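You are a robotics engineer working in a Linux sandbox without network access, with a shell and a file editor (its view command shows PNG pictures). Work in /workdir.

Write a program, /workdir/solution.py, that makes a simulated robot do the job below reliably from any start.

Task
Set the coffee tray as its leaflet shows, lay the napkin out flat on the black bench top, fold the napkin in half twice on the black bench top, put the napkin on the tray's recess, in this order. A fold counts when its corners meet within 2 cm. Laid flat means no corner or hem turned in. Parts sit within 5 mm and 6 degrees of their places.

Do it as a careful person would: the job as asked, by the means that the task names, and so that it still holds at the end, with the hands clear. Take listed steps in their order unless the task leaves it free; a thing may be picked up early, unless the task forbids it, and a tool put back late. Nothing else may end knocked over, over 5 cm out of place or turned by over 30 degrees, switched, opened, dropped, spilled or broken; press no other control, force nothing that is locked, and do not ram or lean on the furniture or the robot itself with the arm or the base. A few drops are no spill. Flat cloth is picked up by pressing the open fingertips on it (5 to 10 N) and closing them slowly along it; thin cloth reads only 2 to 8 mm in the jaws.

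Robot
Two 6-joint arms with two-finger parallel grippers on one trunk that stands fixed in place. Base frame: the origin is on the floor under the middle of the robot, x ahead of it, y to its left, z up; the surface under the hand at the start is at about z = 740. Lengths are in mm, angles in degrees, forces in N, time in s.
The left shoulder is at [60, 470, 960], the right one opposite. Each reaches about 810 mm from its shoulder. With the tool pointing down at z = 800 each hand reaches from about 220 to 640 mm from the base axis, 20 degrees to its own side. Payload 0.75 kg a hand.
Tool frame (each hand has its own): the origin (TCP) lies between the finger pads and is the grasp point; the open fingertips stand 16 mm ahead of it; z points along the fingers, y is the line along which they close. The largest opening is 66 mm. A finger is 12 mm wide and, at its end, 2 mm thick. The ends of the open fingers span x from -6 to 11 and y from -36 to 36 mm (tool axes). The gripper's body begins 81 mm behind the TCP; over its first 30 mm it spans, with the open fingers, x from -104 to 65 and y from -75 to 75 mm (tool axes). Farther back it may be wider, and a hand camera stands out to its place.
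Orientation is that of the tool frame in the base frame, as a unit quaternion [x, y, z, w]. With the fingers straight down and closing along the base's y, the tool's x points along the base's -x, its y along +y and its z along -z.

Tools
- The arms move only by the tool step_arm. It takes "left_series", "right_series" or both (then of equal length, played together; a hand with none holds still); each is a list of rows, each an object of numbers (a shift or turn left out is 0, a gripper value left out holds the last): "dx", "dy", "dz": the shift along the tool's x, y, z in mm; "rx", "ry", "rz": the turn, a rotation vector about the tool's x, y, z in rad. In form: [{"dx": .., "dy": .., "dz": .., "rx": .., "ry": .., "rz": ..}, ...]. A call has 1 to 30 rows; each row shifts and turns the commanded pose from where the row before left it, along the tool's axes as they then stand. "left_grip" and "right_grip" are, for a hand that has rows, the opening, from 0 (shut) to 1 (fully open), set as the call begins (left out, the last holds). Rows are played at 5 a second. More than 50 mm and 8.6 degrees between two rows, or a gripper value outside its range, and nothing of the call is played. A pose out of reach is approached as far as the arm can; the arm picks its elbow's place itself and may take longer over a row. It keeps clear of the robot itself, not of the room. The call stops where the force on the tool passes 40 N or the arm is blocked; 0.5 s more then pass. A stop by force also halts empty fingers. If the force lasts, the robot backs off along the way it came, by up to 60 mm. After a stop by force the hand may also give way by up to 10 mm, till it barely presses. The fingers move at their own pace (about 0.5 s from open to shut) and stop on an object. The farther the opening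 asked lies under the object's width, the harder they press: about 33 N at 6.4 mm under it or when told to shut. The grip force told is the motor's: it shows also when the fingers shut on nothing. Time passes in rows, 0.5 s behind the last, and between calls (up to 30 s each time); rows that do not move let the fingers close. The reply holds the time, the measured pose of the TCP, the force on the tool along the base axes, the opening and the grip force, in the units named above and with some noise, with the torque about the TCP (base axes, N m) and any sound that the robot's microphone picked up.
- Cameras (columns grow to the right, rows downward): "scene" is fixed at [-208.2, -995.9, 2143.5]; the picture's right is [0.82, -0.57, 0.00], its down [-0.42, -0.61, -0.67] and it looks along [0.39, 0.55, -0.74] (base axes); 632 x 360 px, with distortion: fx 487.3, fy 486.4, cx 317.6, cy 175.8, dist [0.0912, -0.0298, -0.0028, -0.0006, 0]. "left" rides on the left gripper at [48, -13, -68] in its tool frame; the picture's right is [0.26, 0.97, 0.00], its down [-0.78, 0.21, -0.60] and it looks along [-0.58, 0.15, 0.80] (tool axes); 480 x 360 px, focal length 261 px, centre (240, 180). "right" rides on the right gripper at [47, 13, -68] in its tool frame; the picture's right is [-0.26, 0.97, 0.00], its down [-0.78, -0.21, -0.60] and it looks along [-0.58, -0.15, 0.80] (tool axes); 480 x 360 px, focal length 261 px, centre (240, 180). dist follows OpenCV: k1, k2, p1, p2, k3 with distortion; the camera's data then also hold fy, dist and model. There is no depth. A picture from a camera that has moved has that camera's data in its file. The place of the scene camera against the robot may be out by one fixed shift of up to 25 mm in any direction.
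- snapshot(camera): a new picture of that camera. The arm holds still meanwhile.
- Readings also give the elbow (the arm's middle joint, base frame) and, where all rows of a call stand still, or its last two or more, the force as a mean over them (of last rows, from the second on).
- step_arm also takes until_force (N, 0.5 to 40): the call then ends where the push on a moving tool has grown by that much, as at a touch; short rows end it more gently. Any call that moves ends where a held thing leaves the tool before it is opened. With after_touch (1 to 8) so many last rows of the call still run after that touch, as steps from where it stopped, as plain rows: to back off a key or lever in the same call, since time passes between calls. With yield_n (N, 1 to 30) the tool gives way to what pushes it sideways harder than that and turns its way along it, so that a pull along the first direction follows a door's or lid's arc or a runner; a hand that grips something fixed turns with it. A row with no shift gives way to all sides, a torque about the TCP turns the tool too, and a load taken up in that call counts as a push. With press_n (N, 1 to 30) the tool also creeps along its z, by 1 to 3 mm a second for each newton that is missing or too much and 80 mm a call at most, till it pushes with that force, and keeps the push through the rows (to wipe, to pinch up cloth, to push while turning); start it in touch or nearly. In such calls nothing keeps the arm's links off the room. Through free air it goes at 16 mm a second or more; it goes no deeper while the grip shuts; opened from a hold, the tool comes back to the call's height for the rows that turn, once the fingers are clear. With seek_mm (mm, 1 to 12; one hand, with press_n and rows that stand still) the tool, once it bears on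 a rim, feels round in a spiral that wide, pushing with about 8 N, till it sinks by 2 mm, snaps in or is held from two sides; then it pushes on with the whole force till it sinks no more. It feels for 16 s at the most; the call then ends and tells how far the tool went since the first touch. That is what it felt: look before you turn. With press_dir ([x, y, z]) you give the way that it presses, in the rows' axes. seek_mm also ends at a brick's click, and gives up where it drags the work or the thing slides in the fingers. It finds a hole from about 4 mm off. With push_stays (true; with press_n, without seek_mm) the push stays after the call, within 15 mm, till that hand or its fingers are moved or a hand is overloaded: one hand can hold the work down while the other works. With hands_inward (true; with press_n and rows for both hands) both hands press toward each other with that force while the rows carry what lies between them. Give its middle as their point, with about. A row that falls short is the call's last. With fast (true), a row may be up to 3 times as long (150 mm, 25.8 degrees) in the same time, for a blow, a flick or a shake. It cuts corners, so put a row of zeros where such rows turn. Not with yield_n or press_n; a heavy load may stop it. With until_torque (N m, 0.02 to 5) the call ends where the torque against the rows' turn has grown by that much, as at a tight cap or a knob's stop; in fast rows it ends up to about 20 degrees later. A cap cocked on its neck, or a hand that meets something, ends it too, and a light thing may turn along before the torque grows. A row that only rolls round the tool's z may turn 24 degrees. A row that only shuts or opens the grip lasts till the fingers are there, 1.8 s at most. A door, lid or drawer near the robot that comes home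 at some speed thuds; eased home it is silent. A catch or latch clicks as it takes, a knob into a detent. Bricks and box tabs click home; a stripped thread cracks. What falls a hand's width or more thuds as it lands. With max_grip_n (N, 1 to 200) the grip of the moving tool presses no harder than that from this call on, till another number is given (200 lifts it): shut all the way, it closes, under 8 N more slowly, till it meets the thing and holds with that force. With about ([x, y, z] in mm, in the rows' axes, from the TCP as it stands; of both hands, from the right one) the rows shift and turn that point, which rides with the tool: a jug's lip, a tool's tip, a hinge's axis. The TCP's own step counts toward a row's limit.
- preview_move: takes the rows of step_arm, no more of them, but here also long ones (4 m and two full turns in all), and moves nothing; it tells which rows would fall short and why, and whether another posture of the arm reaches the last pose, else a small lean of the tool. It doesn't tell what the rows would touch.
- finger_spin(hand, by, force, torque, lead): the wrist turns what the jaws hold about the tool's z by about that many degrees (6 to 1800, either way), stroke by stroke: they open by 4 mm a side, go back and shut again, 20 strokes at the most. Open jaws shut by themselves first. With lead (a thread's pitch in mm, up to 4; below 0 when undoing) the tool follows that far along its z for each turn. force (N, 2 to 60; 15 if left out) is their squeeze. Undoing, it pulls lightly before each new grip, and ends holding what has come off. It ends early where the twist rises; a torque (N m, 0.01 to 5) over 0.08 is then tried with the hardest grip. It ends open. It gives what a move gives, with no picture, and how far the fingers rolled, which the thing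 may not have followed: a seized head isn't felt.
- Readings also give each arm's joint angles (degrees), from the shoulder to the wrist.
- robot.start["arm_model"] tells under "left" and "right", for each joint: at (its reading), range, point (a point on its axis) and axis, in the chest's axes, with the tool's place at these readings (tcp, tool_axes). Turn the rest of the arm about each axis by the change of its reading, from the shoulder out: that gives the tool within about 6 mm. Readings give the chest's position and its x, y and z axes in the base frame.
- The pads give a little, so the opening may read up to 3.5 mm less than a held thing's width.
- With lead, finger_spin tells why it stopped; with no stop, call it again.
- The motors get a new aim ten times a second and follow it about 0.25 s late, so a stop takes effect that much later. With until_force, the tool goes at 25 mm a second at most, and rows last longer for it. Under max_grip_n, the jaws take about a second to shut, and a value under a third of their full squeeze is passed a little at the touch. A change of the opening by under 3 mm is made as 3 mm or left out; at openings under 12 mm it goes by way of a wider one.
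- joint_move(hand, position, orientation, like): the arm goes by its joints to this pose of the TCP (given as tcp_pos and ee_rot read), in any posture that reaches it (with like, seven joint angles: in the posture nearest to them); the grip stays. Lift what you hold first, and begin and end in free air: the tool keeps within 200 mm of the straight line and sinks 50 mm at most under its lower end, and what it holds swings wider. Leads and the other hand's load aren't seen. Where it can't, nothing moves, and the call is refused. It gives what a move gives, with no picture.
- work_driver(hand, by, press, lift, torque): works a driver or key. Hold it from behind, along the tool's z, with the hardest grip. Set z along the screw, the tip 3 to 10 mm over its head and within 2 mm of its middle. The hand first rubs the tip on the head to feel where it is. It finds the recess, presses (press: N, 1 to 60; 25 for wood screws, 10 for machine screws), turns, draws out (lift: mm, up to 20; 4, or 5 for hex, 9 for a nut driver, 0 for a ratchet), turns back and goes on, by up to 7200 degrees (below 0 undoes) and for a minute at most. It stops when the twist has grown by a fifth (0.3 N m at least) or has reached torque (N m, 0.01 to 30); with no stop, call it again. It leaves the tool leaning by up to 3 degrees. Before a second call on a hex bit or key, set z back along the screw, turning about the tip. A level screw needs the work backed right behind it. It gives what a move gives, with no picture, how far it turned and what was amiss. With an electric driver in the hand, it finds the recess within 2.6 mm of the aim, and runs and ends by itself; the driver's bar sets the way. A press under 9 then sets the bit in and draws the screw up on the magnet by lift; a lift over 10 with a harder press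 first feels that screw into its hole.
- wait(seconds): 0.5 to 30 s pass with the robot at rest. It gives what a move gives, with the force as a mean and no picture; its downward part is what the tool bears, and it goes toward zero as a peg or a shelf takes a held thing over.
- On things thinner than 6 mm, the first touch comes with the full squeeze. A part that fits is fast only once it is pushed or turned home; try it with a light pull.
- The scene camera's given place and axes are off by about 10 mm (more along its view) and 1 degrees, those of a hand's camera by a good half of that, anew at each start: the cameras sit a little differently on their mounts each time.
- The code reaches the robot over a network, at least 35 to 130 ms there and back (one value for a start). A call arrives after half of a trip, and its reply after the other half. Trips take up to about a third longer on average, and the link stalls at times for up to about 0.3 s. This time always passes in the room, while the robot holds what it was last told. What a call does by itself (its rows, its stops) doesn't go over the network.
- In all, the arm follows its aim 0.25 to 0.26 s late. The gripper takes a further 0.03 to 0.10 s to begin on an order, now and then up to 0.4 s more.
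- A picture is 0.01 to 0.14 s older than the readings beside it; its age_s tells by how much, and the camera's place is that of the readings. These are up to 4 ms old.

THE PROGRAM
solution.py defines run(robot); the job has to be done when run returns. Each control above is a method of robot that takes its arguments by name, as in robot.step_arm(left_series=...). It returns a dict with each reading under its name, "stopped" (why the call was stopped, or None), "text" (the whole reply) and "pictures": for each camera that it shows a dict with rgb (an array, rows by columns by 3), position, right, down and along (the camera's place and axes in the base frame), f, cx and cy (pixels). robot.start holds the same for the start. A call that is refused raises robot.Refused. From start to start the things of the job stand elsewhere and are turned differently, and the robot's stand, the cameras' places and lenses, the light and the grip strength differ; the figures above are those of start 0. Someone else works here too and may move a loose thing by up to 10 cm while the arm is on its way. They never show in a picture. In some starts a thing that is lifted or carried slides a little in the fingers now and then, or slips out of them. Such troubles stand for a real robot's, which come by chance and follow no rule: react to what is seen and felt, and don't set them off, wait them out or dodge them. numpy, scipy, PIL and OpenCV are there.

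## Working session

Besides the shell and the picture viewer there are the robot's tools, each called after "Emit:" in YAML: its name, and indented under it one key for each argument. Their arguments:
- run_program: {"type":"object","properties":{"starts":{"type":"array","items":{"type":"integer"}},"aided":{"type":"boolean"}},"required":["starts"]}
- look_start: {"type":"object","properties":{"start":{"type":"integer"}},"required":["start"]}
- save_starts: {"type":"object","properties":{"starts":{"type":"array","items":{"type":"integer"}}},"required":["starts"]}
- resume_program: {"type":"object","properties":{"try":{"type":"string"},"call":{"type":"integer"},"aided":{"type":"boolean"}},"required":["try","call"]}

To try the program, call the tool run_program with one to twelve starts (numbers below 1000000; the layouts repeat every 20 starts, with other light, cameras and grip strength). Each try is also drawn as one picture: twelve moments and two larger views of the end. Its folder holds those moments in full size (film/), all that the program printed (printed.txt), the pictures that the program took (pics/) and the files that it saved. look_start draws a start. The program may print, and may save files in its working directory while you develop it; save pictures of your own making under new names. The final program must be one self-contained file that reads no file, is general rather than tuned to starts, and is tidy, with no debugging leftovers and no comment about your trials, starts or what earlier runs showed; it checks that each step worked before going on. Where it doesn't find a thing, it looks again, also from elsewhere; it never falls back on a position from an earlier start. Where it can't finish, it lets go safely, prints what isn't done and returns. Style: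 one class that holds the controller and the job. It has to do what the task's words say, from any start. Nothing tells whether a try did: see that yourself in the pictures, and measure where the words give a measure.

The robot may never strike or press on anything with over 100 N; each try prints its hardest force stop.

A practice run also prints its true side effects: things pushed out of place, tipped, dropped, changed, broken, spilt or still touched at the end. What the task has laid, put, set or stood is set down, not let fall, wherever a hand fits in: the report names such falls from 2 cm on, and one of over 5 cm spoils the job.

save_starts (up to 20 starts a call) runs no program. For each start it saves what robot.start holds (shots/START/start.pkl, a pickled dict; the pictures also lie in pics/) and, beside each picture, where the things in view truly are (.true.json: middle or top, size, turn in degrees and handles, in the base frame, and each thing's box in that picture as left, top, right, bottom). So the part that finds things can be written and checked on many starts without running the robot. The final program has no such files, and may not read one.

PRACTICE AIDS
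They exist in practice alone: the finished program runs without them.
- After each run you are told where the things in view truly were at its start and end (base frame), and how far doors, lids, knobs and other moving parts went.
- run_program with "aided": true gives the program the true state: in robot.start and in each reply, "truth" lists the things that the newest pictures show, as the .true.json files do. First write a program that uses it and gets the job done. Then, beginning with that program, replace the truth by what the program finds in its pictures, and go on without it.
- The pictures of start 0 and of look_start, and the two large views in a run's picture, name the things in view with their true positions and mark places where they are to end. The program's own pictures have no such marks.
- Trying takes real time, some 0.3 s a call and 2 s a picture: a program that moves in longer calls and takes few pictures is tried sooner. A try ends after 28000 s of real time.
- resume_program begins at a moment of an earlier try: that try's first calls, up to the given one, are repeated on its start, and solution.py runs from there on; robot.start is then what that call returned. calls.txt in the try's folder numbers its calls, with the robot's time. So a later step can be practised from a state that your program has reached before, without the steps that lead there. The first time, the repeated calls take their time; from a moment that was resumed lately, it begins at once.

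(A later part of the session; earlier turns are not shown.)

```bash
cd /workdir; cat src/50_napkin.py src/60_cloth.py
```

```text
    # ---------------------------------------------------------------- seeing the napkin

    def on_bench(self, u, v, height=0.0):
        """A point over the bench, counted from the near right corner of its free part."""
        return self.on_tray([BENCH_FREE[0, 0] + u, BENCH_FREE[0, 1] + v, BENCH_Z + height], self.bench)

    def bench_place(self, points):
        return self.to_tray(points, self.bench)[..., :2] - BENCH_FREE[0]

    def napkin_view(self, view):
        """Takes the other hand and all that stands on the tray out of a picture's mask."""
        view.free = self.tray_free(view)
        other = OTHER[view.camera]
        position, axes = self.pose(other)
        for piece in self.finger_pieces(self.gap[other]) + [box_corners(*box) for box in BODY_BOXES]:
            self.blank(view, view.free, position + piece @ axes.T)
        return view

    def orange(self, view):
        """How much more orange than the bench each pixel of a picture is; against the tray's oak it takes more."""
        red, green, blue = np.moveaxis(view.rgb + 8, -1, 0)
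        beside = view.free.copy()
        self.blank(view, beside, self.on_tray(box_corners([*-TRAY_HALF, BENCH_Z], [*TRAY_HALF, RIM_Z])))
        tint = np.log(red / blue)
        grey = np.clip(np.percentile(np.append(tint[beside > 0], 0.0), 15) + 0.05, -0.2, 0.15)
        return np.where(beside > 0, 0.55 * (tint - grey), np.log(red / green) - 0.4 * grey - 0.3).astype(np.float32)

    def napkin_outline(self, views, reach_over=90.0, floor=BENCH_Z):
        """The napkin's outline, running anticlockwise; which of it is in sight; its middle; the share of it that shows."""
        grid = self.on_tray(self.level_grid(BENCH_FREE[0] - [40, reach_over], BENCH_FREE[1] + [0, 80], floor + 2, 1.0), self.bench)
        orange = np.full(grid.shape[:2], np.inf)
        self.mosaic = np.zeros(grid.shape) #DEV
        for view in views:
            seen, tint = self.from_above(view, view.free, grid) > 0.99, self.from_above(view, self.orange(view), grid)
            self.mosaic = np.where((seen & (tint < orange + 0.1))[..., None], self.from_above(view, view.rgb, grid), self.mosaic) #DEV
            orange = np.where(seen, np.minimum(orange, tint), orange)
        seen = np.isfinite(orange)
        cloth = ndimage.binary_opening(seen & (orange > 0.22), iterations=1)
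        contours = cv2.findContours(cloth.astype(np.uint8), cv2.RETR_EXTERNAL, cv2.CHAIN_APPROX_NONE)[0]
        contour = max(contours, key=cv2.contourArea, default=None)
        self.picture = np.dstack([cloth, seen, np.clip(np.where(seen, orange, 0), 0, 1)]) * 255.0, grid #DEV
        if contour is None or cv2.contourArea(contour) < 300:
            return None
        columns, rows = contour[:, 0].T
        points = ndimage.gaussian_filter1d(grid[rows, columns], 1.5, axis=0, mode="wrap")
        sighted = ndimage.binary_erosion(seen, iterations=3)[rows, columns]
        run = np.r_[0.0, np.cumsum(length(np.roll(points, -1, 0) - points))]
        even = np.arange(0, run[-1], 1.0)
        points = np.stack([np.interp(even, run[:-1], column) for column in points.T], 1)
        sighted = np.interp(even, run[:-1], sighted) > 0.99
        slices = np.cross(points, np.roll(points, -1, 0))[:, 2] / 2
        middle = at_height(slices @ (points + np.roll(points, -1, 0)) / (3 * slices.sum()), floor)
        order = slice(None, None, 1 if slices.sum() > 0 else -1)
        return Record(points=at_height_all(points[order], floor), sighted=sighted[order], middle=middle,
                      share=abs(slices.sum()) / NAPKIN ** 2)

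    @staticmethod
    def napkin_corners(outline, reach=45):
        """The outline's corners, each with its tip, angle, inward direction and the straight runs beside it."""
        points, count = outline.points, len(outline.points)
        before, after = (unit(np.roll(points, k, 0) - points) for k in (20, -20))
        bend = np.degrees(np.arctan2(np.cross(after, before)[:, 2], np.sum(before * after, 1))) % 360
        corners = []
        for index in np.flatnonzero((bend == ndimage.minimum_filter1d(bend, 31, mode="wrap")) & (bend < 140)):
            if not outline.sighted[(index + np.arange(-25, 26)) % count].all():
                continue
            sides, runs = [], []
            for way in (1, -1):
                side = points[(index + way * np.arange(5, min(300, count // 2))) % count]
                near = side[:reach - 5]
                along = np.linalg.svd(near - near.mean(0), full_matrices=False)[2][0]
                along *= np.sign(along @ (near[-1] - near[0]))
                astray = length(np.cross(side - near.mean(0), along)) > 4.0 + 0.07 * np.arange(len(side))
                sides.append((near.mean(0), along))
                runs.append(5 + int(astray.argmax() if astray.any() else len(side)))
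            (a, along_a), (b, along_b) = sides
            angle = np.degrees(np.arccos(np.clip(along_a @ along_b, -1, 1)))
            meet = a + along_a * np.cross(b - a, along_b)[2] / max(np.cross(along_a, along_b)[2], 0.1)
            tip = meet if length(meet - points[index]) < 6 else points[index]
            corners.append(Record(tip=at_height(tip, BENCH_Z), angle=angle, inward=unit(along_a + along_b), runs=runs,
                                  sides=(along_a, along_b), blunt=length(meet - points[index]), index=index))
        return corners

    @staticmethod
    def frame_of(outline):
        """The least rectangle around an outline.

        It has a middle, axes (away from the robot, and to the left), sizes along these, and corners from the near right
        one anticlockwise; `tips` are the outline's outermost points toward those corners.
        """
        axes = direction(wrap(cv2.minAreaRect(outline.points[:, :2].astype(np.float32))[2], 90) + np.array([0.0, 90.0]))
        local, signs = (outline.points - outline.middle) @ axes.T, np.array([[-1, -1], [1, -1], [1, 1], [-1, 1]])
        middle, size = outline.middle + 0.5 * (local.min(0) + local.max(0)) @ axes, np.ptp(local, axis=0)
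        return Record(middle=middle, axes=axes, size=size, corners=middle + 0.5 * signs * size @ axes,
                      tips=outline.points[(local @ signs.T).argmax(0)], outward=unit(signs @ axes))

    def survey_napkin(self):
        """The napkin's outline, seen from high above by the left hand."""
        middle, ways = (self.on_bench(215, 190), (-50, 25)) if self.gap["right"] > 20 else (self.on_bench(270, 240), (-20, 40))
        ways = sorted(ways, key=lambda way: abs(wrap(way - self.heading.get("left", 0))))
        for shift, reach_over in (([0, 0, 0], 90.0), ([-60, -90, 0], 240.0), ([30, 90, 0], 240.0)):
            views = [self.napkin_view(self.look_down("left", middle + shift, 470, way)) for way in ways]
            outline = self.napkin_outline(views, reach_over)
            self.draw("survey", outline, self.napkin_corners(outline) if outline else []); self.tell("survey %.2f" % (outline.share if outline else 0), self.on_bench(0, 0)) #DEV
            if outline and outline.share > 0.06:
                return outline
        raise self.Trouble("the napkin is not to be seen")

    def outline_near(self, hand, place, distance=270.0):
        """The part of the napkin's outline that a hand sees from near a place."""
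        target = place - 20 * unit(at_height(place - self.shoulder(hand), 0))
        outline = self.napkin_outline([self.napkin_view(self.look_down(hand, target, distance))])
        self.draw("near" + hand[0], outline, self.napkin_corners(outline) if outline else [], [place]); self.tell("near", self.on_bench(0, 0)) #DEV
        return outline

    def folded_outline(self, place, size, hand="left"):
        """The whole outline of the folded napkin, from two close pictures or, if it lies elsewhere, from more."""
        self.use(hand)
        for distance in 190 + 0.55 * size + np.array([0, 50, 100]):
            outward = bearing(place - self.shoulder(hand))
            ways = sorted((outward - 35, outward + 35), key=lambda way: abs(wrap(way - self.heading.get(hand, 0))))
            views = [self.napkin_view(self.look_down(hand, place, distance, way)) for way in ways]
            outline = self.napkin_outline(views, 240.0, place[2])
            self.draw("folded", outline); self.tell("folded", self.on_bench(0, 0)) #DEV
            if outline and outline.sighted.mean() > 0.93 and length(outline.middle - place) < 90:
                return outline
            place = outline.middle if outline else place
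        self.use("left")
        return self.survey_napkin()

    # ---------------------------------------------------------------- handling cloth

    def tip(self, hand):
        position, axes = self.pose(hand)
        return position + axes @ TIP

    def leaning(self, hand, tip, heading):
        """Tool pose with the fingertips at `tip`, or short of it and higher, leaning no more than reach and hold ask for."""
        outward, slant = bearing(tip - self.shoulder(hand)), 28 * (hand == "right" and self.caught)
        roll, in_recess = np.clip(outward - heading, -162, 162), np.all(np.abs(self.to_tray(tip)[:2]) < TRAY_HALF)
        for short in np.arange(0.0, 300.0, 5.0):
            near, steepest = tip - short * direction(outward) + min(short, 40) * UP, np.inf
            for lean in np.arange(20.0, 95.0, 3.0) if short else sorted(np.arange(-40.0, 95.0), key=lambda a: abs(a - slant)):
                axes = tool_axes(outward, lean) @ turn("z", roll)
                q = self.joints_for(hand, near - axes @ TIP, axes)
                if lean < steepest and q[1] < JOINT_HIGH[1] - 3 and 32 < q[2] < 150 and abs(q[3]) < 90 and 16 < q[4] < 112:
                    if lean < 20 or self.clearance(near - axes @ TIP, axes, 0, (), in_recess and not short) > 4:
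                        return near - axes @ TIP, axes
                    steepest = lean
        return tip - axes @ TIP, axes

    def steady(self, paths):
        """Smooths joint paths over a hanging cloth's period, so that they do not set it swinging."""
        weights = np.convolve(np.full(5, 0.2), np.full(4, 0.25))
        padded = {hand: np.array([self.joints(hand)] * 7 + path + path[-1:] * 7) for hand, path in paths.items()}
        return {hand: list(np.stack([np.convolve(q, weights, "valid") for q in path.T], 1)) for hand, path in padded.items()}

    def carry(self, ways, step=26.0, **options):
        """Leads one hand or both along waypoints, each a point and the bearing in which the held cloth leaves it."""
        marks = {}
        for hand, way in ways.items():
            rows = [np.r_[self.tip(hand), self.heading[hand]]]
            for point, inward in way:
                heading = rows[-1][3] + wrap(inward + self.twist[hand] - rows[-1][3])
                roll = heading - bearing(point - self.shoulder(hand))
                rows.append(np.r_[point, heading - 360 * np.sign(roll) * (abs(roll) > 205)])
            marks[hand] = np.array(rows)
        moves = np.array([np.diff(m, axis=0) for m in marks.values()])
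        counts = np.maximum(length(moves[..., :3]) / step, np.abs(moves[..., 3]) / 7.0).max(0)
        times = np.concatenate([k + np.arange(1, n + 1) / n for k, n in enumerate(np.ceil(counts + 1e-6))])
        paths = {}
        for hand, m in marks.items():
            samples = np.stack([np.interp(times, np.arange(len(m)), column) for column in m.T], 1)
            first = self.pose(hand)[1]
            rest = spin_vector(self.leaning(hand, m[0, :3], m[0, 3])[1].T @ first)
            paths[hand] = []
            for t, row in zip(times, samples):
                position, axes = self.leaning(hand, row[:3], row[3])
                tip, axes = position + axes @ TIP, axes @ spin(rest * max(0.0, 1 - t))
                paths[hand].append(self.joints_for(hand, tip - axes @ TIP, axes))
            self.heading[hand] = m[-1, 3]
        return self.follow(self.steady(paths), **options)

    def pivot(self, hand, axes):
        """Turns the tool about its fingertips."""
        tip, start = self.tip(hand), self.pose(hand)[1]
        rotation = spin_vector(axes @ start.T)
        turns = [spin(k * rotation) @ start for k in np.linspace(0, 1, int(length(rotation) / 7) + 2)[1:]]
        return self.follow({hand: [self.joints_for(hand, tip - now @ TIP, now) for now in turns]}, rest=3)

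    def pinch_pose(self, hand, point, line, either_way=True):
        """Heading and tool orientation, with level jaws, that reach a point on the bench; nearly along `line`."""
        outward = bearing(point - self.shoulder(hand))
        best = None
        for change, reverse in itertools.product(sorted(range(-90, 91, 6), key=abs), (0, 180)[:1 + either_way]):
            aside = wrap(line + change + reverse - outward)
            for tilt in sorted(range(-45, 52, 3), key=abs) if abs(aside) < 145 else ():
                axes, cost = tool_axes(outward + aside, tilt), abs(tilt) + 0.5 * abs(change) + 20 * (either_way and abs(aside) > 90)
                if best is not None and cost >= best[0]:
                    break
                at = point - axes @ TIP
                if (all(self.reaches(hand, at + z * UP, axes, 3) for z in (0, 30)) and self.room_beside(hand, at, axes) > 12
                        and self.clearance(at, axes, 46, (), point[2] > BENCH_Z + 3) > 5):
                    best = cost, outward + aside, axes
        return best and best[1:]

    def hover(self, hand, point, axes, gap, height=12.0):
        """Brings the fingertips down to just over a point on the bench."""
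        at = point - axes @ TIP
        if length((self.tip(hand) - point)[:2]) > 60 or length(spin_vector(self.pose(hand)[1].T @ axes)) > 25:
            self.swing_to(hand, at + 50 * UP - 30 * axes[:, 2], axes, gap=gap)
        self.line_to(hand, at + (height + 14) * UP, axes, gap=gap)
        self.line_to(hand, at + (height + 1) * UP, axes, step=8, rest=2)
        self.settle(hand, at + height * UP, axes, TIP, within=(2.0, max(1.0, height / 3), 1.0), tries=4)

    def touch_down(self, hand, point, axes, gap, force):
        """Presses the fingertips on a point of the cloth."""
        self.hover(hand, point, axes, gap)
        self.line_to(hand, point + 3 * UP - axes @ TIP, axes, step=5)
        return self.bear_down(hand, force, point[2] + 2)

    def slide(self, hand, shift, force=0.0, step=10.0, **options):
        """Moves the fingertips level by `shift`, bearing down with the given force."""
        start = self.pose(hand)
        path = self.straight(hand, start, (start[0] + shift, start[1]), step)
        return self.follow({hand: [q + self.give(hand, q, -force * UP) for q in path]}, **options)

    def press_on(self, hand, point, inward, gap, press, either_way=True):
        """Presses the open fingertips on the cloth, so that the pleat between them will run along the bearing `inward`."""
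        pose = self.pinch_pose(hand, point, inward, either_way)
        if pose is not None:
            self.heading[hand], axes = pose
            self.twist[hand] = wrap(pose[0] - inward)
            self.touch_down(hand, point, axes, gap, press)
            self.log("press", hand, self.gap[hand], self.tip(hand) - point, self.reply[hand + "_ft_force"], round(inward), round(self.heading[hand]), round(np.degrees(np.arccos(-axes[2, 2])))) #DEV
        return pose is not None

    def gather(self, hands):
        """Closes the pressing fingertips slowly, then firmly; tells whether they hold a pleat."""
        for force in (7, 200):
            self.play({hand: [self.inverse(hand, *self.command[hand])] for hand in hands}, gap=0, max_grip_n=force)
            self.log("soft" if force < 10 else "firm", *[(hand, self.gap[hand]) for hand in hands]) #DEV
        return all(0.9 < self.gap[hand] < 15 for hand in hands)

    def pinch(self, hand, point, inward, gap=36.0, press=6.0):
        return self.press_on(hand, point, inward, gap, press) and self.gather([hand])

    def holds_cloth(self, hand):
        return 0.15 < self.gap[hand] < 15

    def let_go(self, hand, gap=36.0):
        """Opens the fingers and draws them off the cloth."""
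        self.set_gap(hand, gap)
        position, axes = self.pose(hand)
        self.line_to(hand, position + [0, 0, 50] - 30 * axes[:, 2])

    def ease_off(self, hands, gap=36.0, floor=BENCH_Z):
        """Lets go of cloth that lies down: the fingertips press as they open, which spreads their pleat again."""
        for hand in hands:
            self.bear_down(hand, 3.0, floor + 4)
            self.set_gap(hand, gap)
        for hand in hands:
            position, axes = self.pose(hand)
            self.line_to(hand, position + 20 * UP - 5 * axes[:, 2], step=8)
            self.line_to(hand, position + 35 * UP - 60 * axes[:, 2])

    def trail(self, hand):
        """Lays the napkin, which hangs from one hand, down along the free bench."""
        self.set_gap(OTHER[hand], OPENING)
        self.use(hand)
        if hand == "left":
            way = [(self.on_bench(130, 140, 380), -135.0), (self.on_bench(290, 310, 8), -135.0)]
        else:
            way = [(self.on_bench(*self.home(), z) + run * direction(30), 30.0) for run, z in ((self.farthest(30), 330), (0, 8))]
        self.carry({hand: way}, rest=1)

    def put_down(self, hands=("left", "right")):
        """Sets down what these hands still hold of the napkin; the right hand then goes out of the way."""
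        for _ in range(2):
            holding = [hand for hand in SIDE if self.holds_cloth(hand)]
            if any(self.tip(hand)[2] > BENCH_Z + 45 for hand in holding if hand in hands):
                self.log("ALOFT", holding) #DEV
                if len(holding) == 2:
                    self.lay_down(1, length(self.tip("left") - self.tip("right")) - 5)
                else:
                    self.trail(holding[0])
        for hand in hands:
            if self.gap[hand] < 20:
                if self.holds_cloth(hand) and self.tip(hand)[2] < BENCH_Z + 20:
                    self.ease_off([hand])
                else:
                    self.let_go(hand)
        if "right" in hands:
            self.caught = False
            self.park("right")

    def drag(self, point, shift, skim=0.0, hand="left"):
        """Draws the napkin along by the shut fingertips, which first skim up to `point` over it."""
        way = unit(shift)
        poses = [self.pinch_pose(hand, place, bearing(way)) for place in (point - skim * way, point + shift)]
        if None in poses:
            return False
        self.heading[hand], axes = max(poses, key=lambda pose: pose[1][2, 2])
        self.hover(hand, point - skim * way, axes, 0, 4.0 if skim else 12.0)
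        self.line_to(hand, point + 3 * UP - axes @ TIP, axes, step=10, rest=1)
        self.bear_down(hand, 4.0, point[2] + 2)
        self.slide(hand, shift, 4.0, rest=1)
        self.line_to(hand, self.pose(hand)[0] + 45 * UP)
        return True

    def shift_napkin(self, outline, shift, veer=0.0, hand="left", floor=BENCH_Z):
        """Draws the napkin along by the edge that leads, so far beside its middle that it turns by about `veer`."""
        way, offsets = unit(shift), outline.points - outline.middle
        inertia = 0.146 * outline.share * NAPKIN ** 2
        lever = np.clip(np.radians(veer) * inertia / length(shift), -100, 100)
        aside = np.where(offsets @ way > 0, np.abs(np.cross(offsets, way)[:, 2] - lever), np.inf)
        offset = offsets[aside.argmin()]
        offset = offset - 22 * unit(offset)
        stroke = shift + lever * length(shift) / inertia * np.cross(UP, offset)
        return self.drag(at_height(outline.middle + offset, floor), stroke, hand=hand)
```

```bash
cd /workdir; cat src/65_spread.py
```

```text
    # ---------------------------------------------------------------- taking hold of the napkin

    @staticmethod
    def corner_flaw(corner):
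        """How unlike a true, flat corner of the napkin a corner of its outline is."""
        return min(abs(corner.angle - 89) + 3 * corner.blunt + 0.4 * max(0, 90 - min(corner.runs)), 70)

    @staticmethod
    def hold_point(corner, deeper=0.0):
        """Where both fingers land on the cloth at a corner."""
        return corner.tip + (np.clip(28 / np.tan(np.radians(corner.angle / 2)), 28, 36) + deeper) * corner.inward

    def within_reach(self, hand, corner, askew=90.0):
        pose = self.pinch_pose(hand, self.hold_point(corner), bearing(corner.inward))
        return pose is not None and abs(wrap(pose[0] - bearing(corner.inward), 180)) <= askew

    def corner_near(self, outline, spot):
        return min(self.napkin_corners(outline), key=lambda c: length(c.tip - spot) + self.corner_flaw(c), default=None)

    def take_corner(self, hand, place, wider=0):
        """Looks at a place from near by, and pinches the napkin at the corner that lies there."""
        for attempt in range(3):
            outline = self.outline_near(hand, place, 270 + 30 * attempt)
            corners = [c for c in self.napkin_corners(outline) if length(c.tip - place) < 45] if outline else []
            corners = [c for c in corners if self.within_reach(hand, c)]
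            if corners:
                corner = min(corners, key=lambda c: length(c.tip - place) + 0.3 * self.corner_flaw(c))
                place = corner.tip
                self.log("corner", hand, (corner.tip - self.on_bench(0, 0))[:2].round(), round(corner.angle), corner.runs, round(self.corner_flaw(corner))) #DEV
                if self.pinch(hand, self.hold_point(corner, wider), bearing(corner.inward), 36 + wider, 8 + attempt):
                    return True
                self.let_go(hand)
                wider += 4
        return False

    def take_two_corners(self, outline, toward):
        """Pinches the near right corner with the right hand, and with the left the corner that lies that way from it."""
        first = self.corner_near(outline, self.on_bench(0, 20))
        second = self.corner_near(outline, first.tip + NAPKIN * direction(toward))
        if not 150 < length(second.tip - first.tip) < NAPKIN + 25:
            return False
        self.use("right")
        return self.take_corner("right", first.tip) and self.take_corner("left", second.tip)

    def home(self):
        """The place on the bench (u, v) where the right hand best holds the napkin's near right corner."""
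        v = np.clip(95 - self.on_bench(0, 0)[1], 30, 85)
        return min(45, v - 4), v

    def lift_napkin(self, outline, folded=False):
        """Hangs the napkin up high from the left hand: by its cleanest corner, its loose one if folded, or else its middle.

        The hold lies a little off the diagonal, which will make the upper half the larger when it is laid down across.
        """
        corners, frame = sorted(self.napkin_corners(outline), key=self.corner_flaw), self.frame_of(outline)
        holds = [(frame.tips[2] - 34 * frame.outward[2], bearing(-frame.outward[2]))] * folded
        holds += [(self.hold_point(c) + min(14, c.runs[1] / 4) * c.sides[1], bearing(c.inward)) for c in corners]
        holds = [hold for hold in holds if self.pinch_pose("left", *hold)][:2] + [(outline.middle, -45.0)]
        top = self.on_bench(100, np.clip(155 - self.on_bench(0, 0)[1], 45, 150), 680)
        for point, inward in holds:
            self.log("kite", (point - self.on_bench(0, 0))[:2].round()); self.tell("from", point) #DEV
            if self.pinch("left", point, inward, 36, 8):
                self.carry({"left": [(point + 70 * UP, inward), (at_height(0.5 * (point + top), BENCH_Z + 400), inward),
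                                     (top, -100.0)]}, step=32, rest=3)
                if self.holds_cloth("left"):
                    return True
            self.let_go("left")
        return False

    def lowest_corner(self):
        """Where the napkin's lowest corner hangs under the left hand, as the right hand sees it from two sides; or None."""
        top, slabs, offsets = self.tip("left"), [], []
        for aside in (22, -22):
            axes = tool_axes(bearing(top - self.shoulder("right")) + aside, 48)
            self.swing_to("right", self.aim("right", top - 300 * UP, 310, axes), axes, gap=OPENING, rest=3)
            view = self.snap("right")
            across = np.cross(UP, unit(at_height(top - view.eye, 0)))
            grid = top - np.arange(80.0, 460.0)[:, None, None] * UP + np.arange(-150.0, 150.0)[:, None] * across
            red, green, blue = np.moveaxis(self.from_above(view, view.rgb * view.free[..., None], grid) + 8, -1, 0)
            cloth = ndimage.binary_opening((np.log(red / green) > 0.2) & (np.log(red / blue) > 0.3), iterations=1)
            labels = ndimage.label(cloth)[0]
            sizes = np.bincount(labels[:60].ravel(), minlength=2)[1:]
            rows, columns = np.nonzero(labels == 1 + sizes.argmax())
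            self.draw_air(view, grid, rows, columns) #DEV
            if sizes.max() < 400:
                return None
            low = rows > rows.max() - 22
            ray = unit(grid[rows.max() - 16, int(columns[low].mean())] - view.eye)
            slabs.append(np.eye(3) - np.outer(ray, ray))
            offsets.append(slabs[-1] @ view.eye)
        point = np.linalg.solve(sum(slabs), sum(offsets))
        self.log("lowest", (point - top).round(), round(length(slabs[0] @ point - offsets[0]), 1)); self.tell("low", point) #DEV
        return point if length((point - top)[:2]) < 120 and length(slabs[0] @ point - offsets[0]) < 12 else None

    def level_hold(self, point):
        """A nearly level orientation in which the right hand reaches a point in the air, and its heading; or None."""
        outward = bearing(point - self.shoulder("right"))
        for tilt, aside in itertools.product((90, 82, 74), (32, 24, 16, 0)):
            axes = tool_axes(outward + aside, tilt)
            if all(self.reaches("right", point + off, axes, 4) for off in (0, -55 * UP, -55 * UP - 50 * axes[:, 2])):
                return axes, outward + aside
        return None

    def catch_corner(self):
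        """Takes the hanging napkin's lowest corner with the right hand, whose open jaws rise round it."""
        for aside in (40, -80, 40, 0):
            point, top = self.lowest_corner(), self.tip("left")
            inward = self.heading["left"] - self.twist["left"]
            hold = point is not None and self.level_hold(point)
            if hold:
                (axes, self.heading["right"]), self.twist["right"] = hold, 0.0
                at = point - 5 * axes[:, 2]
                self.swing_to("right", at - 55 * UP - 50 * axes[:, 2], axes)
                self.line_to("right", at - 45 * UP, axes)
                self.line_to("right", at, axes, step=14, rest=2)
                self.settle("right", at, axes, within=(4.0, 3.0, 5.0), tries=1)
                self.set_gap("right", 0)
                self.log("caught", self.gap["right"], (self.pose("right")[0] - at).round(1), round(length(self.tip("left") - at)), self.joints("right").round()); self.tell("caught", at) #DEV
                self.caught = self.holds_cloth("right")
                if self.caught:
                    return True
                self.line_to("right", at - 55 * UP - 50 * axes[:, 2], axes, gap=OPENING)
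            if point is not None and not hold:
                top, aside = top + 25 * unit(at_height(self.shoulder("right") - top, 0)) - max(point[2] - BENCH_Z - 330, 0) * UP, 0
            self.carry({"left": [(top, inward + aside)]}, rest=3)
        return False

    def take_outermost(self, outline, way):
        """Pinches with the left hand the corner that stands out farthest along a bearing."""
        anchor = at_height(self.tip("right"), BENCH_Z)
        corners = [c for c in self.napkin_corners(outline) if length(c.tip - anchor) > 165 and self.within_reach("left", c)]
        corners.sort(key=lambda c: 0.7 * self.corner_flaw(c) - c.tip @ direction(way) + max(length(c.tip - anchor) - 295, 0))
        self.draw("holds", outline, corners, marks=[c.tip for c in corners[:1]]) #DEV
        return bool(corners) and self.take_corner("left", corners[0].tip)

    # ---------------------------------------------------------------- laying the napkin flat

    def hoist(self, spacing, stroke, inward):
        """Lifts the napkin with both hands, and leads the right hand through a stroke with the left one beside it.

        A row of the stroke holds u, v, the height and the bearing of the left hand.  `inward` gives, for the right and
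        the left hand, the angle from that bearing at which the cloth leaves it.
        """
        left, right = self.tip("left"), self.tip("right")
        line = stroke[0][3] + wrap(bearing(left - right) - stroke[0][3]) * (length((left - right)[:2]) > 130)
        first = np.r_[(right - self.on_bench(0, 0))[:2], stroke[0][2], line]
        ways = {"right": [], "left": []}
        for u, v, z, line in [*np.linspace(first, stroke[0], 2 + int(abs(line - stroke[0][3]) / 25)), *stroke[1:]]:
            position, axes = self.leaning("right", self.on_bench(u, v, z), line + inward[0] + self.twist["right"])
            ways["right"].append((position + axes @ TIP, line + inward[0]))
            ways["left"].append((position + axes @ TIP + spacing * direction(line), line + inward[1]))
        self.carry(ways, rest=1)
        return all(map(self.holds_cloth, SIDE))

    def farthest(self, way):
        """How far from its home the right hand can carry the hanging napkin along a bearing."""
        for run in range(330, 0, -10):
            tip = self.on_bench(*self.home(), 300) + run * direction(way)
            if length(tip - self.shoulder("right")) < 792:
                return run

    def stretch(self, side):
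        """Hangs the napkin between the hands and draws them apart until it is taut; gives their distance then, or None."""
        (u, v), line = self.home(), 64.0
        spans, pulls = [length(self.tip("left") - self.tip("right")) - 22], []
        self.hoist(spans[0], [(u + 30, v + 10, 330, line)], (-30.0 * side, -150.0 * side))
        while all(map(self.holds_cloth, SIDE)):
            self.slide("left", 12 * direction(line), step=6, rest=1)
            pulls.append(-direction(line) @ self.reply["left_ft_force"])
            spans.append(length(self.tip("left") - self.tip("right")))
            self.log("pull", round(spans[-1]), round(pulls[-1], 1), round(direction(line) @ self.reply["right_ft_force"], 1), *self.gap.values()) #DEV
            if spans[-1] > 336 or len(pulls) > 1 and (spans[-1] - spans[-2] < 7 or pulls[-1] > np.median(pulls[:-1]) + 2):
                self.tell("taut", self.tip("right")) #DEV
                return spans[-1] - 4
        return None

    def lay_down(self, side, span):
        """Lays the napkin down toward the robot (side 1) or the tray (side -1); gives the bearing of the line between the hands.

        The right hand holds the near right corner, and the left one a place `span` from it.
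        """
        (u, v), splay = self.home(), np.interp(span, (280, 350), (45.0, 17.0))
        drop = np.interp(span, (120, 256, 340), (350, 295, 230))
        if side > 0:
            v = np.clip(330 - span * direction(45 + splay)[1], 25, v)
            first, last = np.array([[u + min(self.farthest(0), drop + 15), v, 45 + splay], [u, v, 45 + splay]])
            low = max(drop - first[0] + u, 6.0)
            ending = [(0.1, 12), (0, 6)] if low < 40 else [(0, low), (0, 25)]
        else:
            far = min(v + self.farthest(90), 290)
            near = np.clip(far - drop - 15, -50, v)
            line = max(np.interp(span, (310, 350), (25.0, 35.0)), np.degrees(np.arcsin(np.clip((80 - near) / span, 0, 1))))
            first, last = np.array([[u - 10, far, line + np.clip(0.3 * (drop + 15 - far + near), 0, 25)], [60, near, line]])
            ending = [(0.12, 55), (0, 50)]
        self.log("LAY", "toward" if side > 0 else "sideways", round(span), *self.gap.values()) #DEV
        stroke = [(0.8, drop + 30), (1, drop + 8), (1, drop), (1, drop - 5), (0.83, drop - 55), *ending]
        self.hoist(span, [np.insert(last + share * (first - last), 2, z) for share, z in stroke], (-side * splay, side * (splay - 180)))
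        if ending[-1][1] > 15:
            onward = 20 * direction(last[2] + 90 * side)
            self.carry({"left": [(at_height(self.tip("left"), BENCH_Z + 8) + onward, self.heading["left"] - self.twist["left"])]})
        self.tell("laid", self.on_bench(0, 0)) #DEV
        return last[2]

    def open_out(self):
        """From the hold on one corner, lays the napkin down folded across, takes a neighbouring corner and lays it out."""
        span = self.stretch(-1)
        for again in (False, True):
            if span and (span > 315 or not again):
                line = self.lay_down(-1, span)
                self.put_down(["left"])
                span = self.take_outermost(self.survey_napkin(), line + np.interp(span, (280, 350), (125, 90))) and self.stretch(1)
        if span:
            self.lay_down(1, span)

    def faults(self, outline):
        """For each corner from the near right one anticlockwise, and the hem after it: above 1 where it is not flat."""
        tips, corners = self.frame_of(outline).tips, []
        hems = length(np.roll(tips, -1, 0) - tips)
        local = outline.points[:, None] - tips
        along = unit(np.roll(tips, -1, 0) - tips)
        inside, share = np.cross(along, local)[..., 2], np.sum(along * local, -1) / hems
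        sags = np.where((inside < 70) & (share > 0.25) & (share < 0.75), inside, 0).max(0)
        for tip in tips:
            corner = self.corner_near(outline, tip)
            corners.append(max(abs(corner.angle - 89) / 18, corner.blunt / 9) if corner and length(corner.tip - tip) < 15 else 2.5)
        self.log("faults %.2f" % outline.share, np.round(corners, 1), hems.round(), sags.round(), length(tips[:2] - tips[2:]).round()) #DEV
        return np.array([corners, np.maximum((NAPKIN - hems) / 19, sags / 10)])

    def untuck(self, frame, k):
        """Lifts a corner from well inside, so that what is turned under it drops, and trails it inward."""
        outward, inward = frame.outward[k], bearing(-frame.outward[k])
        flap = max((frame.corners[k] - frame.tips[k]) @ outward, 0)
        depth = max(flap + 32, 62)
        point, hang = frame.corners[k] - (flap + depth) * outward, depth + max(flap, 20)
        self.log("UNTUCK", k, round(flap)); self.tell("tucked", self.on_bench(0, 0)) #DEV
        if self.pinch("left", point, inward, 38, 7):
            self.carry({"left": [(point + (z * hang + 6) * UP - run * hang * outward, inward)
                                 for run, z in ((0, 0.9), (0, 0.88), (0.2, 0.55), (0.7, 0))]}, step=16, rest=1)
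            self.tell("trailed", self.on_bench(0, 0)) #DEV
        self.put_down(["left"])

    def smooth_out(self, outline):
        """Draws the napkin's corners outward one by one; gives its outline, and whether it lies flat."""
        worked, least, lifted = np.zeros(4), np.inf, None
        while True:
            corners, hems = faults = self.faults(outline)
            least = np.minimum(least, faults)
            edges = self.bench_place(outline.points).min(0)
            if least.max() < 1 and faults.max() < 1.3 and outline.share > 0.945 and edges[0] > -12 and edges[1] > -3:
                return outline, True
            if lifted is None and (least[1].max() > max(4.3 - 0.6 * worked.sum(), 1.2) or worked.sum() > 6):
                return outline, False
            frame = self.frame_of(outline)
            short = np.sqrt(2) * NAPKIN - length(frame.tips - np.roll(frame.tips, 2, 0))
            need = np.minimum(corners, 2.5) + 0.5 * (hems + np.roll(hems, 1)) + short / 18
            k = int(np.argmax(need - 1.2 * worked)) if lifted is None else lifted
            if lifted is None and worked[k] == 1 and worked.sum() > 1:
                self.untuck(frame, k)
                lifted = k
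            else:
                stroke = np.clip(0.8 * short[k] + 8, 26, 45 if lifted is None else 90)
                ends = self.bench_place(frame.tips + (stroke - 6) * frame.outward)
                cramped = (ends[:, 0] < -8) | (ends[:, 1] < 2) | (ends[:, 1] > 380)
                for j in sorted((k + np.array([0, 2, 1, 3])) % 4, key=lambda j: cramped[j]):
                    if self.drag(frame.tips[j] - 16 * frame.outward[j], stroke * frame.outward[j], 30.0):
                        break
                self.log("DRAG", k, j, need.round(1), cramped * 1, round(stroke)) #DEV
                worked[j] += 1
                lifted = None
            outline = self.survey_napkin()

    def lay_flat(self, folded):
        """Works the napkin until it lies flat, and gives its outline."""
        for cycle in range(12):
            self.put_down()
            outline = self.survey_napkin()
            self.mark("c%d" % self.robot.n) #DEV
            if outline.share > 0.72:
                outline, flat = self.smooth_out(outline)
                if flat:
                    return outline
            if self.lift_napkin(outline, folded and cycle == 0) and self.catch_corner():
                self.open_out()
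        raise self.Trouble("the napkin could not be laid flat")
```

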